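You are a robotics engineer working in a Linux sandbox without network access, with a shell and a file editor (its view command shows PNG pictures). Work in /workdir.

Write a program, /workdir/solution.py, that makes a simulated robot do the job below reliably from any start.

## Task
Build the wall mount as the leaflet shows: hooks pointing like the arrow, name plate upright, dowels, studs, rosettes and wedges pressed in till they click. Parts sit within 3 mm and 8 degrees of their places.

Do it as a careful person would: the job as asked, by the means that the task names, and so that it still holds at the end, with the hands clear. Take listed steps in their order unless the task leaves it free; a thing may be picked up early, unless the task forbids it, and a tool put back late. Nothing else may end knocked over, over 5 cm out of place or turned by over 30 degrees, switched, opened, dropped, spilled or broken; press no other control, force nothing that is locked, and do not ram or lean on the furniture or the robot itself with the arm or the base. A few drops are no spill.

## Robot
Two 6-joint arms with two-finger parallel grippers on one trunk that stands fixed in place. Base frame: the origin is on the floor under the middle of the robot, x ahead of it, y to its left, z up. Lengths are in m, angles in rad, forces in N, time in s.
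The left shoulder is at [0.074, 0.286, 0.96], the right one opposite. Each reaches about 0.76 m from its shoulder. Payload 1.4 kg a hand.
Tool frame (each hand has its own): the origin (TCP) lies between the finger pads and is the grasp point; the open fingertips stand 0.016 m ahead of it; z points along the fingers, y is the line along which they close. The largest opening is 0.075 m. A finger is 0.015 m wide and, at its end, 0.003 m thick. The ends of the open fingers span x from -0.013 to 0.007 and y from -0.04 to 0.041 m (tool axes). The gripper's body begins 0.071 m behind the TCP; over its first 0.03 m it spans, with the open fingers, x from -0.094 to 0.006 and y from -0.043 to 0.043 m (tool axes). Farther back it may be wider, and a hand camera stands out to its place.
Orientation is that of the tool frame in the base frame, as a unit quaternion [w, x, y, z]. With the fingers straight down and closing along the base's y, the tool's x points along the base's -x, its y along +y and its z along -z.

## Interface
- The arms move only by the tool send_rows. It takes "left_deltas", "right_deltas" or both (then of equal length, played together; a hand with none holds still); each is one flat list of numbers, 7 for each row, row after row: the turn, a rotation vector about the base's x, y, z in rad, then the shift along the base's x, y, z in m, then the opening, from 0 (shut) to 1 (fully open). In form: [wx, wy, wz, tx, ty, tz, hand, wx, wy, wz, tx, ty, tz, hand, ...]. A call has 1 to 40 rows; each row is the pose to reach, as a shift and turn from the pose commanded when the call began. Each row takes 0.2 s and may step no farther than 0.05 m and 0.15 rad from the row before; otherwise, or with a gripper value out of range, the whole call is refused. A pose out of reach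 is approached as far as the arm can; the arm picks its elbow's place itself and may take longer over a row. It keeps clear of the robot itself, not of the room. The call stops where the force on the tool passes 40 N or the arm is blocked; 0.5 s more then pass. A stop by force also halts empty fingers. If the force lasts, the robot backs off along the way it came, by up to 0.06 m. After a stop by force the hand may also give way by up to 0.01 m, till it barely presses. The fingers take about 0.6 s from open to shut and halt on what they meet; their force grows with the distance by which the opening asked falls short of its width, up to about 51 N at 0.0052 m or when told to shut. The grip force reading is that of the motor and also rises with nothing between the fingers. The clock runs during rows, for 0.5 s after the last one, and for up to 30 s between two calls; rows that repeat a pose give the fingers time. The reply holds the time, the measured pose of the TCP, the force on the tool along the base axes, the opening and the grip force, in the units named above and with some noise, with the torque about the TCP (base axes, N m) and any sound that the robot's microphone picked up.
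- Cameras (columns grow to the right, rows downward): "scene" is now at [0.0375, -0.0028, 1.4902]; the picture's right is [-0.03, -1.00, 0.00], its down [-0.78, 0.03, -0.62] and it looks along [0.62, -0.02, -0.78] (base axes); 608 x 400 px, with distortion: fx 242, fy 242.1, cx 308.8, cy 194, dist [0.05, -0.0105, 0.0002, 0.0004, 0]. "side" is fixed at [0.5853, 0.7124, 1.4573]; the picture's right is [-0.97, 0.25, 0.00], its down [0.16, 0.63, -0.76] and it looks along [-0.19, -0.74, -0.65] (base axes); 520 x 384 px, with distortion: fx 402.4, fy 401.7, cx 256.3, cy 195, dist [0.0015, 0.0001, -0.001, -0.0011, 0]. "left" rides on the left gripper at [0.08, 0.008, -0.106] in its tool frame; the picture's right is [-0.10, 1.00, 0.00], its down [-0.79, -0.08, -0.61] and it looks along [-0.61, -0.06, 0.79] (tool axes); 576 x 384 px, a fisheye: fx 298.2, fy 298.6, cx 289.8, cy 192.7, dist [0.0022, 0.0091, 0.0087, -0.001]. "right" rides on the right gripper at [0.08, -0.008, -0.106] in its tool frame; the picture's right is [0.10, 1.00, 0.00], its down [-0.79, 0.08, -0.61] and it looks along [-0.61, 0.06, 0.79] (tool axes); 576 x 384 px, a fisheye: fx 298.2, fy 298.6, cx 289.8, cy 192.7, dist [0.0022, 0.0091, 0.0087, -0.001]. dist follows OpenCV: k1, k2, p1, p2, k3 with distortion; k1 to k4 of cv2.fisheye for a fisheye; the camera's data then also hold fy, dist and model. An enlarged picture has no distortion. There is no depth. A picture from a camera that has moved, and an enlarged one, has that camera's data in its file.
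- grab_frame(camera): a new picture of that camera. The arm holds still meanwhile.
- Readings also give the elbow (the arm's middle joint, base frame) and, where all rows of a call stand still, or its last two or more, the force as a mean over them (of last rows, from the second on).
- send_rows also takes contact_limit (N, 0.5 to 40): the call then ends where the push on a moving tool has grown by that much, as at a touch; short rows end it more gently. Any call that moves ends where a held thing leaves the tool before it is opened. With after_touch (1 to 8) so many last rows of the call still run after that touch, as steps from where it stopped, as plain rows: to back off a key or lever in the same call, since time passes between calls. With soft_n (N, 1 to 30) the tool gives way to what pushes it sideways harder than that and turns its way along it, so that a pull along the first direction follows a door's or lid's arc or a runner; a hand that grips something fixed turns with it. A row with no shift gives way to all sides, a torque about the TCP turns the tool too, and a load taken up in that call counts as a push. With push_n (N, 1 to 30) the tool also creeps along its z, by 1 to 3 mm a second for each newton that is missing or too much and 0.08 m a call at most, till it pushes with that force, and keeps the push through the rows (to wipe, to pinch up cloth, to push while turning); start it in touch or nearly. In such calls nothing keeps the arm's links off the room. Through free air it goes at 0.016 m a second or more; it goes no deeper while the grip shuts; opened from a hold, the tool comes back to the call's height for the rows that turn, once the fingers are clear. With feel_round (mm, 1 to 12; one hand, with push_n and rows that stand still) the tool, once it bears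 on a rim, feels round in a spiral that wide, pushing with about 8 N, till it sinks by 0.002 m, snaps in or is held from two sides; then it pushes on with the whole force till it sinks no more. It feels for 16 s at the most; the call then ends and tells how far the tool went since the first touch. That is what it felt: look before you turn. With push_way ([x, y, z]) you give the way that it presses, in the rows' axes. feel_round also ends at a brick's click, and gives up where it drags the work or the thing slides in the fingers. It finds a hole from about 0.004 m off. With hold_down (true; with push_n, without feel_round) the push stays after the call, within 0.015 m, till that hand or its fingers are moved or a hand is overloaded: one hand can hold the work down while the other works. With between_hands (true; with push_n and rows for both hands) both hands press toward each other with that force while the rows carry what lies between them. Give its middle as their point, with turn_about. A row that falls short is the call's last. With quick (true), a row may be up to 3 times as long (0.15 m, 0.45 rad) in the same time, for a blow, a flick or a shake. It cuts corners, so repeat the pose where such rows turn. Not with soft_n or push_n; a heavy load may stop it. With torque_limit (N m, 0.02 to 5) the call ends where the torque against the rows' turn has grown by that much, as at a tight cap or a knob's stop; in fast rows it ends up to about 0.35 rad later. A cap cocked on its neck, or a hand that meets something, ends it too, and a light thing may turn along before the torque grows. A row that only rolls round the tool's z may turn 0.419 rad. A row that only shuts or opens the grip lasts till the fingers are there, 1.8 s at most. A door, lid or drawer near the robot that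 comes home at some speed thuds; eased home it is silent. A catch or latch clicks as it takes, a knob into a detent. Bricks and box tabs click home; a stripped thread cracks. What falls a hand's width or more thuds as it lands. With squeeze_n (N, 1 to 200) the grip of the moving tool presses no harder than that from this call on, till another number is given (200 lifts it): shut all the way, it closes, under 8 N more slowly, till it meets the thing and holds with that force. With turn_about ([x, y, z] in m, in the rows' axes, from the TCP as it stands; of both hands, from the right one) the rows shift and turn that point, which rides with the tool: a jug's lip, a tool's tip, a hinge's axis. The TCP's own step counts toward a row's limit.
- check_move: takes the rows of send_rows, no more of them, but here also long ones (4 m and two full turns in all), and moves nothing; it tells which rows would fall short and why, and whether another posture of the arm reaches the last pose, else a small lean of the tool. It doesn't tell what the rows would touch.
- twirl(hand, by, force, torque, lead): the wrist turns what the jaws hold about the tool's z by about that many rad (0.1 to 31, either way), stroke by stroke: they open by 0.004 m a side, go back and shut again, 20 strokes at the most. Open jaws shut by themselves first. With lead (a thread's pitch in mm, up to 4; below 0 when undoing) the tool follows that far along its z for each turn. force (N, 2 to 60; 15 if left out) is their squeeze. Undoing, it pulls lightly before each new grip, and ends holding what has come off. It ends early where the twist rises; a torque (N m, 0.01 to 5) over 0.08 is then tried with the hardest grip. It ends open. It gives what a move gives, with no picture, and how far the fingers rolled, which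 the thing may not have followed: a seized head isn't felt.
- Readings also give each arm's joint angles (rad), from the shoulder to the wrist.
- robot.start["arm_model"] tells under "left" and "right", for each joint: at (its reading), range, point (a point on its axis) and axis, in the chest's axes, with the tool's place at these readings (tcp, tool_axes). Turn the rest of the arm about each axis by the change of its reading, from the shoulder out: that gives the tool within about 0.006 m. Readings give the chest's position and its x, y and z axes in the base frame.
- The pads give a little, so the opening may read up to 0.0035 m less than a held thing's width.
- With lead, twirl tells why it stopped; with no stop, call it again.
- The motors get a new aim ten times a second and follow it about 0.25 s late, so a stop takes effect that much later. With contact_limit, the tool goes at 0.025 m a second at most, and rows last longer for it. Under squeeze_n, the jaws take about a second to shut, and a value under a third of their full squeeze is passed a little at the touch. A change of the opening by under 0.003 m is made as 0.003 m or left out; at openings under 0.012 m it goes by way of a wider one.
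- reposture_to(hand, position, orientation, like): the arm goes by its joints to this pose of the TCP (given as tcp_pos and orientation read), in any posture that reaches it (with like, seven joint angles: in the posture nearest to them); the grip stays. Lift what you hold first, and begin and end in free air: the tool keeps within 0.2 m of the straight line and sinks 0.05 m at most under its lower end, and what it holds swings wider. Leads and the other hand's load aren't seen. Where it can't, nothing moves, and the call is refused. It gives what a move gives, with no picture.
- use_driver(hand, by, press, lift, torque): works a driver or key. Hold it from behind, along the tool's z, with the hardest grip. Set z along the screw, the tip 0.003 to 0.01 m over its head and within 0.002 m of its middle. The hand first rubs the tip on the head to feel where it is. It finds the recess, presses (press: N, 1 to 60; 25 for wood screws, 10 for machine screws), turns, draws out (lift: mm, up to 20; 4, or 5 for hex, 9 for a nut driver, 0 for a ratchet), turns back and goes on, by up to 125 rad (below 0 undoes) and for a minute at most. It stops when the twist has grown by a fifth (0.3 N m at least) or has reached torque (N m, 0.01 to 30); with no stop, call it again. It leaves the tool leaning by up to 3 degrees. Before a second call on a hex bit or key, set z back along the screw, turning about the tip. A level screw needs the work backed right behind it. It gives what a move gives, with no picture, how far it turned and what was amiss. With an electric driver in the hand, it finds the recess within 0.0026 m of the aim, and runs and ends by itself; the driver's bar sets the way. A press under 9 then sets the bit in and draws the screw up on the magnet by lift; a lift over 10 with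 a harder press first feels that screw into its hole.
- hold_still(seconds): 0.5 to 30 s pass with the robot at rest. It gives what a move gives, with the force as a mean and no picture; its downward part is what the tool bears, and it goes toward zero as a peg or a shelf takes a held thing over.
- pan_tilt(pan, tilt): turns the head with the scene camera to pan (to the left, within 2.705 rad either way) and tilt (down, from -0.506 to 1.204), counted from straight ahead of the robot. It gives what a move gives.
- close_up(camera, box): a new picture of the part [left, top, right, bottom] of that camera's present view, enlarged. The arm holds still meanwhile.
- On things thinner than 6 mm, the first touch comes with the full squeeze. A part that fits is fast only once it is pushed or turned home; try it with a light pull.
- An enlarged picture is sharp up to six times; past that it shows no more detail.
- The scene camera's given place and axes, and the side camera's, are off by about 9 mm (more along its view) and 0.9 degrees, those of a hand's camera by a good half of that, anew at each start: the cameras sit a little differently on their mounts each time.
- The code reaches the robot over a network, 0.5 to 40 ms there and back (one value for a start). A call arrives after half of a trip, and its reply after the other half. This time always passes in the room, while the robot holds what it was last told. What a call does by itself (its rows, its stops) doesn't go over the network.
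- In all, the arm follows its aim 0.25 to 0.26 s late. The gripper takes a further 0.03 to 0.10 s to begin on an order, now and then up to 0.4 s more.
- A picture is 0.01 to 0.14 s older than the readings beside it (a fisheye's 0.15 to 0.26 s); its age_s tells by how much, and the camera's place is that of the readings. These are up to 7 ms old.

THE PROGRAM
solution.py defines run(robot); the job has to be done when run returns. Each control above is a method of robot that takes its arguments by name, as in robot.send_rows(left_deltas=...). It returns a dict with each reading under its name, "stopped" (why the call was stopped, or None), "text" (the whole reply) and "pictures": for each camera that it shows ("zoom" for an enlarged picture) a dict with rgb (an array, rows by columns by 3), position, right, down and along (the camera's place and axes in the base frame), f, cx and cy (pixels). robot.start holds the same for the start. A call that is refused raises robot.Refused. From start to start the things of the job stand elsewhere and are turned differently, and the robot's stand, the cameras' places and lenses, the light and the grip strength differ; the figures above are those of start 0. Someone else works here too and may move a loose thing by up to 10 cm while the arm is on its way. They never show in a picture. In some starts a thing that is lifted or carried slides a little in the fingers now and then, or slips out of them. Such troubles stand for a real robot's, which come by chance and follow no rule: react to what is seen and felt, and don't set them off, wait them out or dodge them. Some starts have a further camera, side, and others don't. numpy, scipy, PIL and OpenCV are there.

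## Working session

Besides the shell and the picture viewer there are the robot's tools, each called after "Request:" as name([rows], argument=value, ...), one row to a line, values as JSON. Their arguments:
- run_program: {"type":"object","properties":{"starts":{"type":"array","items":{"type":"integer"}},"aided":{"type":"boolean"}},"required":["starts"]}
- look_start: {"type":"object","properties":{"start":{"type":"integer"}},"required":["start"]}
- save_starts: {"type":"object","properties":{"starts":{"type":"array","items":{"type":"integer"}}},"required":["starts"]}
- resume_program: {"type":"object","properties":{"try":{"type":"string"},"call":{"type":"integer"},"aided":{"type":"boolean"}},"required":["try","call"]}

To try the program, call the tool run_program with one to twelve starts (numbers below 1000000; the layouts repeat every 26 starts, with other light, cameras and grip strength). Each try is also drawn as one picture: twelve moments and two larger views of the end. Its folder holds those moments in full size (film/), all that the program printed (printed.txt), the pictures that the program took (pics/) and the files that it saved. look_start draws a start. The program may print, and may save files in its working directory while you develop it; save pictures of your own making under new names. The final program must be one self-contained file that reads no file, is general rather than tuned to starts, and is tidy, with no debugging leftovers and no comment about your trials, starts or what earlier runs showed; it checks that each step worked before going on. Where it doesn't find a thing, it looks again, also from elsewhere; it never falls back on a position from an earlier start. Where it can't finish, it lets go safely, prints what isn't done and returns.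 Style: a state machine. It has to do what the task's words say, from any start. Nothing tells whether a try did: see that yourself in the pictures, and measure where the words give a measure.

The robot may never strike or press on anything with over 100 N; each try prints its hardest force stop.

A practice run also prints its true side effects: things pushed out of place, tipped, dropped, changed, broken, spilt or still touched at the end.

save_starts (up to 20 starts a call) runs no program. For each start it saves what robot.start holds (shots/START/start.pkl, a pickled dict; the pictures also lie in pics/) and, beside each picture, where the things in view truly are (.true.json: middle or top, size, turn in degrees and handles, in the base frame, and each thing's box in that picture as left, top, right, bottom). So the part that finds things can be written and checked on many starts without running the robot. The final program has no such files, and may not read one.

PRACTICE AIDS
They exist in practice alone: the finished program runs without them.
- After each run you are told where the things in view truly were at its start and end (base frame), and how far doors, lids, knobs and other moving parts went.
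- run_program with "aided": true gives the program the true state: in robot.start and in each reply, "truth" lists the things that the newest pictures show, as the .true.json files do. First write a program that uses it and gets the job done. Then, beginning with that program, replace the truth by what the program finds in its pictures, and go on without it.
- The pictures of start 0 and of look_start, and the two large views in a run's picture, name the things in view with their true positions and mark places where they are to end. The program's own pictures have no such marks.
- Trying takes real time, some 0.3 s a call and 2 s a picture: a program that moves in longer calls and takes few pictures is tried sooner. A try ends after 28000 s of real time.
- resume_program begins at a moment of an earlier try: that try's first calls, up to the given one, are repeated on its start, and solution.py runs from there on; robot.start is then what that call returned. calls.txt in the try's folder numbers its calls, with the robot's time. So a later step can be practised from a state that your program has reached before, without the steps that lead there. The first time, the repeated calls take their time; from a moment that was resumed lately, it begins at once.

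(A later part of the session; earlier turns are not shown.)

```bash
cd /workdir && cat src/70_job.py | tail -n +331; cat src/65_bench.py
```

```text
        arm, part, source = self.transfer.arm, self.part, self.transfer.source
        self.take(arm)
        self.intended = source.tool
        behind = inverse(source.pose) @ source.tool @ pose(-EZ * self.transfer.retreat)
        T = part.pose @ behind
        self.rig.travel(arm, arm.raised(T, T[2, 3] + 0.05), self.bench.relief(), self.transfer.width + 2 * source.play)
        view = self.look()
        if not self.shows(view, part):
            if not part.seen_closely:
                return State.EXAMINE
        elif not self.refit(part, view):
            return self.look_around(view)
        if self.bench.place_taken_by(part):
            return State.CHECK
        far, turn = apart(part.pose, source.pose)
        if far > 4 * MM or turn > 8 * DEG:
            self.setbacks += 0.25
            return State.PLAN
        T = part.pose
        if self.rig.glide(arm, T @ behind, contact_limit=20) and self.rig.creep(arm, T @ behind, contact_limit=15):
            raise Trouble("the hand met something above the part")
        near = self.look()
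        if self.shows(near, part) and not self.refit(part, near, [view]):
            return self.look_around(near)
        if apart(part.pose, T)[0] > 4 * MM:
            raise Trouble(f"the {part.kind.name} has moved")
        return State.GRASP

    def grasp(self):
        """Brings the fingers round the part, shuts them, and keeps a picture of how it lies between them."""
        arm, part = self.arm, self.part
        grip = inverse(self.transfer.source.pose) @ self.transfer.source.tool
        goal = part.pose @ grip
        for attempt in range(3):
            if self.rig.creep(arm, goal, -goal[:3, 2] * 7 * MM if attempt else None, contact_limit=15):
                raise Trouble(f"the fingers met something beside the {part.kind.name}")
            view = self.look()
            miss = apart(arm.tool, goal)[0]
            log("miss", short(difference(arm.tool, goal)))  # dev
            if miss < 1.4 * MM:
                break
            arm.make_up(goal, 0.7)
        if miss > 3 * MM:
            raise Trouble(f"the fingers stay {miss / MM:.0f} mm short of their place on the {part.kind.name}")
        self.rig.set_gap(arm, 0)
        if abs(self.held_width() - self.transfer.width) > 3 * MM:
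            self.let_go(self.transfer.source.play)
            part.doubtful = True
            raise Trouble(f"the fingers did not shut on the {part.kind.name} as planned")
        self.held, self.in_hand = pinched(inverse(arm.tool) @ part.pose, grip), self.rig.look_closely(arm, view, part)
        snap("grasp", self.in_hand, [(part.kind.shape, arm.tool @ self.held)], others=self.hiding(view, part))  # dev
        self.tries["recover"] = 0
        return State.CARRY

    def carry(self):
        """Takes the part over its target, high enough for the camera to see it past the other parts."""
        arm, relief, skin = self.arm, self.bench.relief(self.part), self.part.kind.shape.skin
        poses = shifted(self.over_mouth(14 * MM), np.outer(np.arange(4) * 15 * MM, EZ))
        tools = poses @ inverse(self.held)
        sights = [relief.openness(tool[None, :3] @ CAMERA, apply(T, skin[::7]))[0] for T, tool in zip(poses, tools)]
        best = (np.minimum(sights, 0.85) - (arm.margin(tools) < 0.05)).argmax()
        self.intended = self.target.tool
        DROP[0] = self.part.kind.name  # dev
        self.rig.travel(arm, tools[best], relief, load=apply(self.held, skin[::len(skin) // 300 + 1]),
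                        leaving=[arm.raised(arm.tool, arm.tool[2, 3] + 0.022)])
        self.drifts = []
        return State.ALIGN

    def align(self):
        """Brings the part down to just over its mouth, steering by the camera."""
        arm, part, place = self.arm, self.part, self.target.place
        height = (1.2 if place and not place.travel else 3) * MM
        relief, aimed = self.bench.relief(part).grown(2), None
        for attempt in range(8):
            view = self.look_at_held()
            far, turn = apart(self.target.pose @ inverse(self.held), self.target.tool)
            if far > 3.5 * MM or turn > 4 * DEG:
                return self.choose_release(self.bench.open_places() if place else [])
            if place and attempt < 2:
                self.check_guides(view)
            goal = shifted(self.over_mouth(height), self.allowance(view))
            miss = difference(part.pose, goal)
            log("miss", short(miss))  # dev
            if attempt and fits_mouth(part.kind, miss, (0.85 + 0.15 * attempt) * (1 if place else 2)):
                arm.lag, self.rig.clicked = difference(arm.aim, arm.tool), False
                return State.DRAW if self.plate_is_off() else State.ENTER
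            if attempt:
                arm.make_up(aimed, 0.8 if attempt == 1 else 0.5)
            aimed = goal @ inverse(self.held)
            if not attempt:
                back = arm.run_up(aimed, relief, np.vstack([hand_points(arm.gap), apply(self.held, part.kind.shape.skin)]))
            if self.rig.creep(arm, aimed, back, contact_limit=12):
                raise Trouble(f"the hand or the {part.kind.name} met something on the way down")
        raise Trouble(f"the {part.kind.name} stays {np.linalg.norm(miss[:2]) / MM:.1f} mm off its aim")

    def draw(self):
        """Dips a stud into the plate's hole, and draws that over the hole in the board."""
        arm, place = self.arm, self.target.place
        self.tries["draw", place] += 1
        off = self.bench.play_at(place)[:3]
        dipped = shifted(arm.aim, EZ * (BOARD + 3 * MM - self.part.pose[2, 3]))
        drawn = shifted(dipped, -off - unit(off) * 0.4 * MM * self.tries["draw", place])
        log("draw", off / MM)  # dev
        self.rig.glide(arm, dipped, drawn, stride=1 * MM, contact_limit=12)
        self.rig.glide(arm, shifted(arm.aim, EZ * 0.02), stride=3 * MM)
        return State.ALIGN

    def enter(self):
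        """Lowers the part gently as far as it goes without a push, and looks whether it went in."""
        arm, part, place, start = self.arm, self.part, self.target.place, self.part.pose
        rim = place.last_rim if place else self.over_mouth(0)[2, 3]
        low = max(self.goal()[2, 3], place.pose[2, 3] + 4 * MM if place and place.clicks else -1)
        if place and not place.travel and start[2, 3] < rim + 2.5 * MM:
            return State.RELEASE
        if rim - low < 3 * MM:
            return State.PUSH
        self.rig.glide(arm, shifted(arm.aim, EZ * (low - MM - start[2, 3])), stride=1.5 * MM, contact_limit=12)
        self.look_at_held(pressing=True)
        if part.pose[2, 3] < rim - 2.2 * MM:
            return State.RELEASE if place and self.goal()[2, 3] > max(place.pose[2, 3] + MM, part.pose[2, 3] - 3 * MM) else State.PUSH
        log("BLOCKED")  # dev
        self.rig.glide(arm, shifted(arm.tool, EZ * (self.over_mouth(10 * MM) - part.pose)[2, 3]), stride=3 * MM)
        self.drifts.append(np.clip((part.pose - start)[:3, 3], -MM, MM))
        if len(self.drifts) == len(ENTRY_OFFSETS):
            raise Trouble(f"the {part.kind.name} does not go in")
        return State.ALIGN

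    def push(self):
        """Takes the part all the way down, harder each time until it clicks."""
        part, place, goal = self.part, self.target.place, self.goal()
        clicks, before = place and place.clicks and goal[2, 3] < place.pose[2, 3] + MM, part.pose[2, 3]
        self.press_down(goal @ inverse(self.held), clicks)
        if not (clicks and self.rig.clicked):
            self.look_at_held(pressing=True)
            if place and not place.clicks and min(before, part.pose[2, 3]) > goal[2, 3] + 3 * MM:
                raise Trouble(f"the {part.kind.name} stops short")
        return State.RELEASE

    def release(self):
        """Lets the part go. One that has gone in without a click is still to be pressed."""
        part, place = self.part, self.target.place
        self.let_go(self.target.play)
        if part.kind is PLATE: FAKE[0] = False  # dev
        if place:
            part.place, part.pose, self.tries["press", place] = place, place.holding(part.pose), 0
            return State.PRESS if place.clicks and not self.rig.clicked else self.after_push()
        fall = self.bench.relief(part).clearance(apply(self.target.pose, part.kind.shape.skin))
        part.pose = nudged(shifted(self.target.pose, -EZ * fall * (fall > 3 * MM)),
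                           difference(part.pose, self.target.pose) * (1, 1, 0, 0, 0, 1))
        return State.CHECK

    def check(self):
        """Looks how the part has come to rest."""
        part = self.part
        view = self.look()
        if not self.shows(view, part):
            self.bench.failures.append(self.arm.tool)
            return State.EXAMINE
        untouched = part.doubtful
        if not self.refit(part, view):
            return self.look_around(view)
        place = part.place or self.bench.place_taken_by(part)
        if place and self.bench.stands_in(part, place):
            log("off by", short(difference(place.nearest(part.pose), place.pose)))  # dev
            part.place, part.pose = place, place.holding(part.pose)
            down = part.pose[2, 3] < place.pose[2, 3] + 1.5 * MM
            part.home = down and (not place.clicks or self.tries["press", place] >= 4)
            log("placed", part.kind.name, short(difference(part.pose, place.pose)), "home", part.home)  # dev
        elif place:
            self.note(f"The {part.kind.name} is off its place.")
            part.place, part.home = None, False
        return State.PLAN if untouched or part.place and not part.home else State.SURVEY

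    def press(self):
        """Presses a part home with the shut fingers; a wedge with their flat side toward its hook."""
        part, place = self.part, self.part.place
        self.tries["press", place] += 1
        proud, found = max(part.pose[2, 3] - place.pose[2, 3], 0), None
        top = apply(part.pose, EZ * part.kind.shape.corners[:, 2].max()) - EZ * proud
        if self.tries["press", place] <= len(WEDGE_OFFSETS):
            arms, surroundings = self.rig.arms, self.bench.surroundings(part)
            found = (plan_touch(top - EX * WEDGE_OFFSETS[self.tries["press", place] - 1], arms, surroundings, yaws=(-90, 90))
                     if part.kind is WEDGE else plan_touch(top, arms, surroundings))
        if found is None:
            self.note(f"The {part.kind.name} cannot be pressed home.")
            return State.FINISH
        arm, down = found
        log("press", arm.hand, lean(down), down[:3, 3] / MM)  # dev
        self.hover(arm, down, proud + 3 * MM)
        self.press_down(down, True)
        self.rig.glide(arm, shifted(down, EZ * (proud + 0.03)))
        return self.after_push()

    def shove(self):
        """Moves a part that no hand can take as it lies, with the shut fingers."""
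        part, kind = self.part, self.bench.open_places()[0].kind
        self.note(f"No hand can take the {part.kind.name} as it lies.")
        self.tries["shove", kind] += 1
        found = plan_shove(part, self.rig.arms, self.bench.surroundings(part))
        if self.tries["shove", kind] > 12:
            return State.FINISH
        if found is None:
            part.seen_closely = False
            return State.SURVEY
        arm, down, stroke, force = found
        log("shove", arm.hand, lean(down), down[:3, 3] / MM, stroke / MM, force, "from", part.middle / MM)  # dev
        self.hover(arm, down, part.skin[:, 2].max() + 3 * MM - apply(down, EZ * TIP)[2])
        self.rig.bear(arm, down, force, stroke)
        self.rig.glide(arm, shifted(arm.tool, EZ * 0.03 - unit(stroke) * 5 * MM))
        self.bench.failures.append(down)
        part.pose, part.seen_closely, part.doubtful = shifted(part.pose, stroke - unit(stroke) * 4 * MM), False, True
        return State.SURVEY

    def recover(self):
        """Finds a safe way to be rid of what the hand holds, and goes back to looking."""
        arm, part = self.arm, self.part
        if self.intended is not None:
            self.bench.failures.append(self.intended)
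            self.intended = None
        if self.held is None:
            return State.SURVEY
        self.tries["recover"] += 1
        for guide in self.bench.guides_of(self.target.place) if self.target.place else ():
            guide.doubtful = True
        self.rig.set_gap(arm, 0)
        if arm.gap < 2 * MM:
            print(f"The {part.kind.name} has left the fingers.")
            self.held, part.pose, part.seen_closely = None, self.transfer.source.pose, False
            self.bench.failures.append(self.transfer.source.tool)
            return State.SURVEY
        self.transfer = self.transfer._replace(width=self.held_width())
        if self.tries["recover"] < 3:
            return self.choose_release([])
        self.set_down()
        part.pose, part.seen_closely = self.transfer.source.pose, False
        return State.SURVEY

    def finish(self):
        """Tells what is left undone, and takes the hands away."""
        parts = self.bench.parts if self.bench else []
        left = Counter(place.kind.name for place in PLACES if not any(p.place is place and p.home for p in parts))
        inspect(self)  # dev
        print("Not done: " + ", ".join(f"{count} x {name}" for name, count in left.items()) if left else "Done.")
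        if self.held is not None:
            self.set_down()
        if self.bench:
            self.take(None)
        return None


def run(robot):
    Job(robot).run()
# ---------------------------------------------------------------- the things on the table

class Bench:
    """What is known about the table and the parts on it."""
    FINDING_ORDER = (BATTEN, HOOK, PLATE, WEDGE, ROSETTE, STUD, DOWEL)

    def __init__(self, arms, leaflet, parts=None):
        self.leaflet = [(LEAFLET, leaflet)]
        self.ground = self.fixed_things(arms)
        self.parts, self.failures, self.doubts = parts or [], [], []
        self.latest, self.calm, self.count_when_calm = None, None, 0

    def fixed_things(self, arms):
        """The relief of the tray, the leaflet, the wall and the robot's platform."""
        ground = BARE_TRAY.plus(self.leaflet)
        tops = [apply(arms[0].base, box_corners((-0.2, 0.172), (-0.44, 0.44), [0.876])), *(arm.platform for arm in arms)]
        for top in sorted(tops, key=lambda top: top[0, 2]):
            ground.fill(top, top[0, 2])
        ground.fill(box_corners((-1, 1), (-1, WALL), [0]), 1)
        return ground

    def things(self, without=None):
        return shapes_of(part for part in self.parts if part is not without)

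    def relief(self, without=None):
        return self.ground.plus(self.things(without))

    def surroundings(self, without=None):
        return Surroundings(self.relief(without), self.failures)

    def loose(self, kind=None):
        return [part for part in self.parts if part.place is None and kind in (None, part.kind)]

    def strays(self):
        """The loose parts that lie on the board."""
        return [part for part in self.loose() if TRAY.solids[1].covers(part.skin, 3 * MM)]

    def missing(self, kind):
        return kind.count - sum(part.kind is kind for part in self.parts)

    def doubted(self, kind):
        return sum(part.kind is kind for part in self.doubts)

    def open_places(self):
        """The empty places of the first step that has any."""
        taken = [part.place for part in self.parts]
        return next(filter(None, ([place for place in stage if place not in taken] for stage in STAGES)), [])

    def stands_in(self, part, place):
        """Whether a part is in a place. Once later parts pin it there, it is not to be taken out for being askew."""
        pinned = any(other.place and place in other.place.guides for other in self.parts)
        return place.kind is part.kind and place.takes(part.pose, 3 if pinned else 1)

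    def place_taken_by(self, part):
        """The empty place in which a loose part stands already, or None."""
        return next((place for place in self.open_places() if self.stands_in(part, place)), None)

    def take_stock(self, view, covers=(), hints=()):
        """Checks the loose parts against a view straight down, and looks for those that are missing.

        A view without covers is the head camera's, and is compared with the calm one. Without hints, what is
        missing is put down where it is likeliest, as a doubtful part.
        """
        finder = Finder(view, [part for part in self.parts if part.place], [*self.leaflet, *covers], self.doubts,
                        None if covers else self.calm, self.open_places())
        for part in sorted(self.loose(), key=lambda part: np.linalg.norm(part.middle - view.eye)):
            merit = finder.confirm(part)
            unchanged = not covers and part.seen_closely and finder.unchanged(part)
            if merit is None or merit > 0.3 or unchanged or covers and part.seen_closely:
                finder.accept(part)
            if merit is None or merit < 0.5: log("confirm", part.kind.name, part.middle / MM, merit, unchanged)  # dev
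        self.parts = finder.parts
        known = len(self.parts)
        for sure in (True,) if hints else (True, False):
            for kind in filter(self.missing, self.FINDING_ORDER):
                least = 0.45 if sure else min(0.1 + 0.05 * self.doubted(kind), 0.4)
                finder.find(kind, self.missing(kind), least, hints)
        for part in self.parts[known:]:
            part.doubtful = bool(part.merit < 0.5 or self.calm is not None and not covers or self.place_taken_by(part))
        if not covers:
            self.latest = finder.evidence.light
        for part in self.parts[known:]: log("found", part.kind.name, part.merit, (part.middle / MM).round(1), part.pose[:3, 2].round(2), yaw_of(part.pose) / DEG)  # dev
        if len(self.parts) != known or known < 19: snap("stock", view, self.things(), 1)  # dev

    def settle(self):
        """Takes the head camera's latest view as the calm one, unless parts have gone missing."""
        if len(self.parts) >= self.count_when_calm:
            self.calm, self.count_when_calm = self.latest, len(self.parts)

    def loosen_near(self, spot):
        """Takes note that the push fit nearest to this spot has been heard to come out."""
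        fits = [part for part in self.parts if part.place and part.place.clicks]
        for part in sorted(fits, key=lambda part: np.linalg.norm(part.middle - spot))[:1]:
            part.home, part.doubtful = False, True

    def guides_of(self, place):
        """The parts through and along which a part goes into this place."""
        return [part for guide in place.guides for part in self.parts if part.place is guide]

    def play_at(self, place):
        """The shift and turn by which a place goes along with its guide."""
        for guide in self.guides_of(place) if place else ():
            return difference(guide.pose @ inverse(guide.place.pose) @ place.pose, place.pose) * (1, 1, 0, 0, 0, 1)
        return np.zeros(6)

    def next_transfer(self, parts, places, arms):
        """The best next move of one of these parts toward the places, or off the board if it is of another kind."""
        best = None
        for most, enough in ((1, 2.3), (4, 3.9)):
            for part in parts:
                transfer = plan_transfer(part, places if part.kind is places[0].kind else [], arms,
                                         self.surroundings(part), most)
                if transfer and (best is None or transfer.cost < best.cost):
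                    best = transfer
                if best and best.cost < enough:
                    return best
            if best and best.cost < 3.9:
                break
        return best
```

```bash
cd /workdir && cat src/30_views.py src/42_parts.py src/43_relief.py
```

```text
# ---------------------------------------------------------------- pictures

Outline = namedtuple("Outline", "points out contour bright")
LINEAR = (np.arange(256, dtype=np.float32) / 255) ** 2.2


class View:
    """A picture with its lens; self.pose is the camera's pose in whichever frame the caller works in."""

    def __init__(self, picture):
        self.rgb = picture["rgb"]
        self.size = np.array(self.rgb.shape[1::-1])
        self.focal = np.array([picture["f"], picture.get("fy", picture["f"])])
        self.middle = np.array([picture["cx"], picture["cy"]]) - 0.5
        self.fisheye = picture.get("model") == "fisheye"
        self.bend = np.asarray(picture.get("dist", np.zeros(5)), float)
        axes = np.column_stack([picture[k] for k in ("right", "down", "along")])
        self.told = pose(picture["position"], Rotation.from_matrix(axes).as_matrix())
        self.pose = self.told.copy()
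        self.blurs = {}
        self.faint = 0.15
        self.shot, self.picture = CALLS[0], {k: v for k, v in picture.items() if k != "rgb"}  # dev

    @property
    def eye(self):
        return self.pose[:3, 3]

    def project(self, points, camera=None):
        camera = self.pose if camera is None else camera
        v = (np.asarray(points) - camera[:3, 3]) @ camera[:3, :3]
        k = self.bend
        if self.fisheye:
            off = np.maximum(np.hypot(v[..., 0], v[..., 1]), 1e-12)
            angle = np.minimum(np.arctan2(off, v[..., 2]), 1.5)
            s = angle * angle
            flat = v[..., :2] * (angle * (1 + s * (k[0] + s * (k[1] + s * (k[2] + s * k[3])))) / off)[..., None]
        else:
            flat = v[..., :2] / np.maximum(v[..., 2:], 1e-4)
            if k.any():
                s = np.minimum((flat * flat).sum(-1, keepdims=True), 3)
                flat = flat * (1 + s * (k[0] + s * k[1]))
        return flat * self.focal + self.middle

    def scale_at(self, point):
        """Pixels to the metre at a point's distance."""
        ray = point - self.eye
        return self.focal[0] / (np.linalg.norm(ray) if self.fisheye else ray @ self.pose[:3, 2])

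    def holds(self, pixels, border=3):
        return ((pixels > border) & (pixels < self.size - 1 - border)).all(-1)

    def light(self):
        """The picture in linear light, brightened if it is dark."""
        light = LINEAR[self.rgb]
        return light / np.float32(np.clip(np.percentile(light[::5, ::5], 97) / 0.7, 0.25, 1))

    def blurred(self, sigma):
        if sigma not in self.blurs:
            self.blurs[sigma] = cv2.GaussianBlur(self.light, (0, 0), sigma)
        return self.blurs[sigma]


def sample(image, pixels):
    """The image at the given pixel places, interpolated."""
    flat = np.asarray(pixels, np.float32).reshape(-1, 2)
    padded = np.vstack([flat, np.zeros((-len(flat) % 256 + 256, 2), np.float32)]).reshape(-1, 256, 2)
    values = cv2.remap(image, padded, None, cv2.INTER_LINEAR, borderMode=cv2.BORDER_REPLICATE)
    return values.reshape((-1,) + image.shape[2:])[:len(flat)].reshape(np.shape(pixels)[:-1] + image.shape[2:])


def painted(view, shape, T, canvas=None, value=1):
    """A picture that holds the value wherever the shape covers the view."""
    canvas = np.zeros(view.rgb.shape[:2], np.uint8) if canvas is None else canvas
    for solid in shape.solids:
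        pixels = np.clip(view.project(apply(T, solid.corners)), -5000, 5000)
        cv2.fillConvexPoly(canvas, cv2.convexHull((pixels * 8).round().astype(np.int32)), value, shift=3)
    return canvas


def mosaic(views, xs, ys, grain=0.6 * MM):
    """Joins views that share one eye into a view straight down, over these ranges of the plane z = 0."""
    eye = views[0].eye
    x, y = np.meshgrid(np.arange(xs[1], xs[0], -grain), np.arange(ys[1], ys[0], -grain), indexing="ij")
    spots = np.stack([x, y, np.zeros_like(x)], -1)[::8, ::8]
    rgb, depth = np.zeros((len(spots) * 8 - 8, spots.shape[1] * 8 - 8, 3), np.uint8), 0
    grid = np.stack(np.meshgrid(np.arange(rgb.shape[1]), np.arange(rgb.shape[0])), -1).astype(np.float32) / 8
    for view in views:
        pixels = cv2.remap(view.project(spots).astype(np.float32), grid, None, cv2.INTER_LINEAR)
        inside = np.minimum(pixels, view.size - 1 - pixels).min(-1) * view.focal[0] ** 3
        piece = cv2.remap(view.rgb, pixels, None, cv2.INTER_CUBIC)
        shared = (np.minimum(inside, depth) > 0)[::6, ::6]
        shared &= piece[::6, ::6, 1] > 10
        gain = np.median(rgb[::6, ::6][shared] / (piece[::6, ::6][shared] + 0.5), axis=0) if shared.any() else 1
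        rgb[inside > depth] = np.minimum(piece[inside > depth] * gain, 255)
        depth = np.maximum(depth, inside)
    return View({"rgb": rgb, "f": eye[2] / grain, "cx": (ys[1] - eye[1]) / grain + 0.5,
                 "cy": (xs[1] - eye[0]) / grain + 0.5, "position": eye, "right": -EY, "down": -EX, "along": -EZ})


def outline(view, shape, T, others=(), grow=0.5 * MM):
    """The edges of a shape at pose T that the view shows past the other (shape, pose) pairs."""
    seen = shape.seen_from(apply(inverse(T), view.eye))
    points, out = apply(T, seen[:, :3]), seen[:, 3:6] @ T[:3, :3].T
    keep = view.holds(view.project(points))
    for other, place in others:
        back = inverse(place)
        keep[keep] = ~other.hides(apply(back, view.eye), apply(back, points[keep]), grow)
    return Outline(points[keep], out[keep], seen[keep, 6] > 0, seen[keep, 7])


def share_shown(view, shape, T, others):
    """The share of a shape's edges that the view shows past the others."""
    return len(outline(view, shape, T, others).points) / len(shape.seen_from(apply(inverse(T), view.eye)))


class EdgeMatch:
    """For each point of an outline, the steps in the picture that lie across it within some pixels."""

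    def __init__(self, view, line, reach):
        self.view, self.line, self.reach = view, line, reach
        self.pixels = view.project(line.points)
        rays = unit(line.points - view.eye)
        along = unit(view.project(line.points + np.cross(rays, line.out) * 1e-4) - self.pixels)
        across = np.c_[-along[:, 1], along[:, 0]]
        outward = view.project(line.points + line.out * 1e-4) - self.pixels
        self.across = across * np.where((across * outward).sum(1) < 0, -1, 1)[:, None]
        stride = max(1, round(reach / 8))
        count = int(np.ceil(reach / stride)) + 2
        offsets = np.arange(-count, count + 1) * stride
        places = (self.pixels[:, None, None] + self.across[:, None, None] * offsets[:, None, None]
                  + along[:, None, None] * np.array([-1.0, 0, 1])[:, None] * stride)
        colours = sample(view.blurred(0.6 * stride), places).mean(2)
        slope = colours[:, 2:] - colours[:, :-2]
        size = np.linalg.norm(slope, axis=2)
        before, here, after = size[:, :-2], size[:, 1:-1], size[:, 2:]
        peak = (here > before) & (here >= after)
        peak &= line.bright[:, None] * slope[:, 1:-1, :2].sum(2) <= 0
        self.places = offsets[2:-2] + stride * np.where(
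            peak, 0.5 * (before - after) / np.minimum(before - 2 * here + after, -1e-6), 0)
        contrast = here / (np.linalg.norm(colours[:, 2:-2], axis=2) + 0.02)
        self.strength = np.where(peak, contrast ** 2 / (contrast ** 2 + view.faint ** 2), 0)

    def offsets(self, pixels):
        return ((pixels - self.pixels) * self.across).sum(1)

    def nearest(self, offsets, spread):
        """The best step for each point that now lies at these offsets, and how much it counts."""
        weight = self.strength / (1 + ((self.places - offsets[:, None]) / (spread * self.reach)) ** 2) ** 2
        rows, best = np.arange(len(weight)), weight.argmax(1)
        return self.places[rows, best], weight[rows, best]


def fit_edges(matches, locate, prior, spreads, start=None):
    """Finds the parameters for which locate(match, parameters) puts the outlines on their steps.

    prior holds the parameters' standard deviations; spreads are the tolerances of the rounds, as shares of
    the reach. Returns the parameters, their information and each point's support.
    """
    x = np.zeros(len(prior)) if start is None else start.copy()
    base = [m.offsets(locate(m, x)) for m in matches]
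    slopes = np.vstack([np.column_stack([(m.offsets(locate(m, x + step)) - b) / step.sum()
                                         for step in np.diag(prior * 0.01)]) for m, b in zip(matches, base)])
    reaches = np.concatenate([np.full(len(m.pixels), m.reach) for m in matches])
    for spread in spreads:
        offsets = [m.offsets(locate(m, x)) for m in matches]
        aims, weights = map(np.concatenate, zip(*[m.nearest(o, spread) for m, o in zip(matches, offsets)]))
        trust = weights / (spread * reaches) ** 2
        information = slopes.T @ (slopes * trust[:, None])
        pull = slopes.T @ (trust * (aims - np.concatenate(offsets)))
        x = x + np.linalg.solve(information + np.diag(prior ** -2.0), pull - x / prior ** 2)
    return x, information, weights


def locate_camera(views, shape, others=(), reaches=(8, 3), shift=0.02, turn=0.1):
    """Corrects the common pose of some views by a shape that stands at the origin."""
    start = views[0].pose
    prior = np.repeat([shift, turn], 3)
    x = np.zeros(6)
    for reach in reaches:
        lines = [outline(view, shape, np.eye(4), others, 1.5 * MM) for view in views]
        if min(len(line.points) for line in lines) < 8:
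            return np.zeros((6, 6)), np.zeros(1)
        matches = [EdgeMatch(view, line, reach) for view, line in zip(views, lines)]
        x, information, weights = fit_edges(
            matches, lambda m, step: m.view.project(m.line.points, nudged(start, step)), prior,
            np.geomspace(0.8, max(0.9 / reach, 0.25), 6), x)
        for view in views:
            view.pose = nudged(start, x)
    return information, weights


def fit_pose(views, shape, T, freedom, others=(), reaches=(4 * MM, 1.5 * MM), swell=1e-6):
    """Moves a shape onto its edges in the views. The rows of freedom are the shifts and turns that it is likely to need;
    swell is how much larger or smaller it may seem all round. Returns the pose and the edges' support."""
    x, weights = np.zeros(len(freedom) + 1), np.zeros(1)
    pivot = apply(T, shape.middle)

    def locate(match, step):
        points = apply(nudged(T, step[1:] @ freedom, pivot) @ back, match.line.points)
        return match.view.project(points + match.line.out * match.line.contour[:, None] * step[0] * swell)

    for reach in reaches:
        now = nudged(T, x[1:] @ freedom, pivot)
        pixels = [max(2.0, reach * view.scale_at(pivot)) for view in views]
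        lines = [outline(view, shape, now, others) for view in views]
        matches = [EdgeMatch(view, line, p) for view, line, p in zip(views, lines, pixels) if len(line.points) >= 8]
        if not matches:
            return T, np.zeros(1)
        back = inverse(now)
        x, _, weights = fit_edges(matches, locate, np.ones(len(x)), np.geomspace(0.8, 0.35, 5), x)
    return nudged(T, x[1:] @ freedom, pivot), weights


def search(score, spread, rounds=8, count=150):
    """The parameters with the best score, by drawing samples and narrowing in on the best of them."""
    random = np.random.default_rng(0)
    mean, covariance = np.zeros(len(spread)), np.diag(spread ** 2)
    for _ in range(rounds):
        tries = random.multivariate_normal(mean, covariance, count, method="cholesky")
        scores = np.array([score(x) - 0.01 * ((x / spread) ** 2).sum() for x in tries])
        best = tries[np.argsort(-scores)[:count // 8]]
        mean, covariance = best.mean(0), 0.7 * np.cov(best.T) + 0.15 * covariance
    return mean, score(mean)
# ---------------------------------------------------------------- the parts
# A part's origin is the middle of its foot; its axes are the work frame's once it is fitted.

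def turned_shape(*profiles, rounded=False):
    shape = Shape(1.2 * MM)
    for profile in profiles:
        shape.add_turned(np.array(profile) * MM, rounded)
    return shape


def hook_shape():
    bends = ((19.2, 47.8, 7.2, 180, 90), (23, 60, 5, -90, 0), (21.2, 63.2, 6.8, 0, 90), (-5.2, 63.2, 6.8, 90, 180))
    profile = [(-12, 0), (12, 0)] + [(x + radius * np.cos(angle), z + radius * np.sin(angle))
                                     for x, z, radius, *ends in bends for angle in np.linspace(*ends, 4) * DEG]
    shape = Shape(3 * MM, rounding=1 * MM)
    shape.add_prism(np.array(profile) * MM, -9.53 * MM, 9.53 * MM, pose(R=rotation(EX * np.pi / 2)),
                    pieces=[(0, 1, 2, 17), (2, 3, 16, 17), (3, 4, 15, 16), range(4, 16)])
    return shape


def wedge_shape():
    shape = Shape(2 * MM)
    foot, waist, top = (np.c_[rectangle(0, 0, thick, wide), np.full(4, z)] * MM
                        for thick, wide, z in ((4.6, 16, 0), (7, 18, 11), (7, 18, 36)))
    for low, high in ((foot, waist), (waist, top)):
        sides = unit(np.cross(np.roll(low, -1, 0) - low, high - low))
        for i in range(4):
            shape.add_edge(low[i], high[i], sides[i - 1], sides[i])
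            if low is foot:
                shape.add_edge(low[i - 1], low[i], -EZ, sides[i - 1])
            else:
                shape.add_edge(high[i - 1], high[i], EZ, sides[i - 1])
    shape.solids.append(Solid(np.vstack([foot, waist, top])))
    return shape


def batten_shape():
    shape = Shape(3 * MM)
    shape.add_prism(rectangle(0, 0, 0.1856, 0.04), 0, 14 * MM)
    for side in (-1, 1):
        shape.add_hole(side * 0.079, 0, 14 * MM, 13.6 * MM)
        shape.add_slot(rectangle(side * 0.041, 0, 32.6 * MM, 20.4 * MM), 14 * MM)
    return shape


def plate_shape():
    shape = Shape(2 * MM)
    shape.add_prism(rectangle(0, 0, 31.9 * MM, 85.9 * MM), 0, 9 * MM)
    shape.add_rim(rectangle(0, 0, 24 * MM, 44.2 * MM), 9.4 * MM, bright=-1)
    for side in (-1, 1):
        shape.add_hole(0, side * 31.1 * MM, 9 * MM, 7.85 * MM)
    return shape


def resting(shape, roll, pitch):
    """The pose of a shape that is rolled and pitched by so many degrees and rests at the origin."""
    R = rotation(EX * roll * DEG) @ rotation(EY * pitch * DEG)
    return pose(-np.r_[(R @ shape.middle)[:2], (shape.corners @ R[2]).min()], R)


# A way to rest: the pose, and the turn about the vertical after which it looks the same (0 if round).
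Rest = namedtuple("Rest", "pose period")


class Kind:
    """A kind of part, with the ways in which it rests on a level ground or leans on something, and its seats in the holders.

    Rests and leans are given as roll, pitch and period in degrees.
    """

    def __init__(self, name, count, colour, shape, rests, leans, seats=()):
        self.name, self.count, self.colour, self.shape, self.seats = name, count, colour, shape, seats
        self.rests, self.leans = ([Rest(resting(shape, roll, pitch), period * DEG) for roll, pitch, period in ways]
                                  for ways in (rests, [(*lean, 360) for lean in leans]))


DOWEL = Kind("dowel", 4, "pale",
             turned_shape([(4.8, 0), (5.6, 0.55), (6, 1.5), (6, 32.5), (5.6, 33.45), (4.8, 34)], rounded=True),
             [(0, 0, 0), (0, 90, 180)], [(0, 25), (0, 48), (0, 70)], [flat_pose(x, y, 0) for x, y in DOWEL_RACK])
BATTEN = Kind("batten", 2, "walnut", batten_shape(), [(0, 0, 180), (90, 0, 180), (25, 0, 360)], [(0, 8), (15, 8), (-15, 8)])
PLATE = Kind("plate", 1, "slate", plate_shape(),
             [(0, 0, 180), (0, 90, 360), (0, 25, 360), (90, 0, 360), (-90, 0, 360)], [(12, 0), (0, 48)])
STUD = Kind("stud", 2, "brass", turned_shape([(2, 0), (3, 1.25), (3, 19)], [(7, 19), (7, 27), (4, 30)]),
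            [(0, 0, 0), (0, 180, 0), (0, 80, 360)], [(0, 30), (0, 55), (0, 110), (0, 135)],
            [flat_pose(x, y, 2 * MM) for x, y in STUD_HOLDERS])
PEG_PROFILE = [(4.8, 0), (6, 1.5), (6, 11)]
PEG = turned_shape(PEG_PROFILE, rounded=True)
ROSETTE = Kind("rosette", 2, "walnut",
               turned_shape(PEG_PROFILE, [(13.93, 11), (13.93, 20.1), (10.9, 23.9), (6, 25.6), (0, 26.1)], rounded=True),
               [(0, 0, 0), (0, 180, 0), (0, 90, 360), (0, 50, 360)], [(0, 25), (0, 125), (0, 155)],
               [flat_pose(x, y, 2 * MM) for x, y in ROSETTE_HOLDERS])
HOOK = Kind("hook", 4, "pale", hook_shape(),
            [(0, 0, 360), (90, 0, 360), (-90, 0, 360), (0, -90, 360), (0, 180, 360), (0, 75, 360)],
            [(70, 0), (-70, 0), (110, 0), (-110, 0), (0, -70), (0, -110), (25, -90), (-25, -90), (65, -90), (-65, -90)])
WEDGE = Kind("wedge", 4, "red", wedge_shape(), [(0, 0, 180), (0, 90, 360), (90, 0, 360), (0, 180, 180)],
             [(0, 40), (0, 65), (0, 115), (0, 140), (35, 90), (65, 0), (115, 0)],
             [flat_pose(x, y, 0) for x, y in WEDGE_RACK])
KINDS = (DOWEL, BATTEN, PLATE, STUD, ROSETTE, HOOK, WEDGE)


class Part:
    """One of the parts, where it was last seen; the place in the wall mount that it has, and whether it is home.

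    A doubtful part is to be looked at from near before the work goes on.
    """

    def __init__(self, kind, T, merit=0.0):
        self.kind, self.pose, self.merit = kind, T, merit
        self.place, self.home, self.seen_closely, self.doubtful = None, False, False, False

    @property
    def middle(self):
        return apply(self.pose, self.kind.shape.middle)

    @property
    def skin(self):
        return apply(self.pose, self.kind.shape.skin)


def shapes_of(parts):
    return [(part.kind.shape, part.pose) for part in parts]
# ---------------------------------------------------------------- heights

class Relief:
    """How high things stand at each square millimetre of the work frame."""
    CORNER = np.array([-0.6, -0.8])

    def __init__(self, heights=None):
        self.heights = np.full((1000, 1600), TABLE, np.float32) if heights is None else heights

    def cells(self, points):
        return np.clip((points[..., :2] - self.CORNER) / MM + 0.5, 0, np.array(self.heights.shape) - 1).astype(np.int32)

    def at(self, points):
        row, column = ((points[..., k] * 1000 + (0.5 - float(self.CORNER[k]) * 1000)).astype(np.int32) for k in (0, 1))
        return self.heights.take(row * self.heights.shape[1] + column, mode="clip")

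    def fill(self, corners, height, heights=None):
        hull = cv2.convexHull(np.ascontiguousarray(self.cells(corners)[:, ::-1]))
        cv2.fillConvexPoly(self.heights if heights is None else heights, hull, float(height))

    def plus(self, things):
        """A copy to which these (shape, pose) pairs are added."""
        heights = self.heights.copy()
        for shape, T in things:
            cells = self.cells(apply(T, shape.corners))
            whole = tuple(slice(low, high + 1) for low, high in zip(cells.min(0), cells.max(0)))
            before = heights[whole].copy()
            for solid in shape.solids:
                cells = self.cells(apply(T, solid.corners))
                window = tuple(slice(low, high + 1) for low, high in zip(cells.min(0), cells.max(0)))
                spots = np.moveaxis(np.mgrid[window], 0, -1) * MM + self.CORNER - T[:2, 3]
                normals = solid.planes[:, :3] @ T[:3, :3].T
                slope = np.where(np.abs(normals[:, 2]) < 1e-6, 1e-6, normals[:, 2])
                cuts = T[2, 3] - (spots @ normals[:, :2].T + solid.planes[:, 3]) / slope
                top, bottom = cuts[..., slope > 0].min(-1), cuts[..., slope < 0].max(-1)
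                heights[window] = np.maximum(heights[window], np.where(top >= bottom, top, TABLE))
            for mouth in shape.mouths if abs(T[2, 2]) > 0.95 else ():
                self.fill(apply(T, mouth), T[2, 3], heights)
            heights[whole] = np.maximum(heights[whole], before)
        return Relief(heights)

    def grown(self, millimetres):
        """A copy in which things are wider all round; narrower for a negative number."""
        disc = cv2.getStructuringElement(cv2.MORPH_ELLIPSE, (2 * abs(millimetres) + 1,) * 2)
        return Relief((cv2.dilate if millimetres > 0 else cv2.erode)(self.heights, disc))

    def clearance(self, points):
        """The least height of a cloud of points, or of each in a stack, over what stands below."""
        return (points[..., 2] - self.at(points)).min(-1)

    def openness(self, eyes, points):
        """For each eye, the share that it sees of those points which lie above the relief."""
        points = points[points[:, 2] > self.at(points) + MM].astype(np.float32)
        rays = eyes[:, None].astype(np.float32) - points
        clear = np.ones(rays.shape[:2], bool)
        for share in np.geomspace(0.02, 0.9, 20).tolist():
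            clear &= points[:, 2] + share * rays[..., 2] > self.at(points + share * rays)
        return clear.sum(1) / max(len(points), 1)


BARE_TRAY = Relief().plus([(TRAY, np.eye(4))])
```

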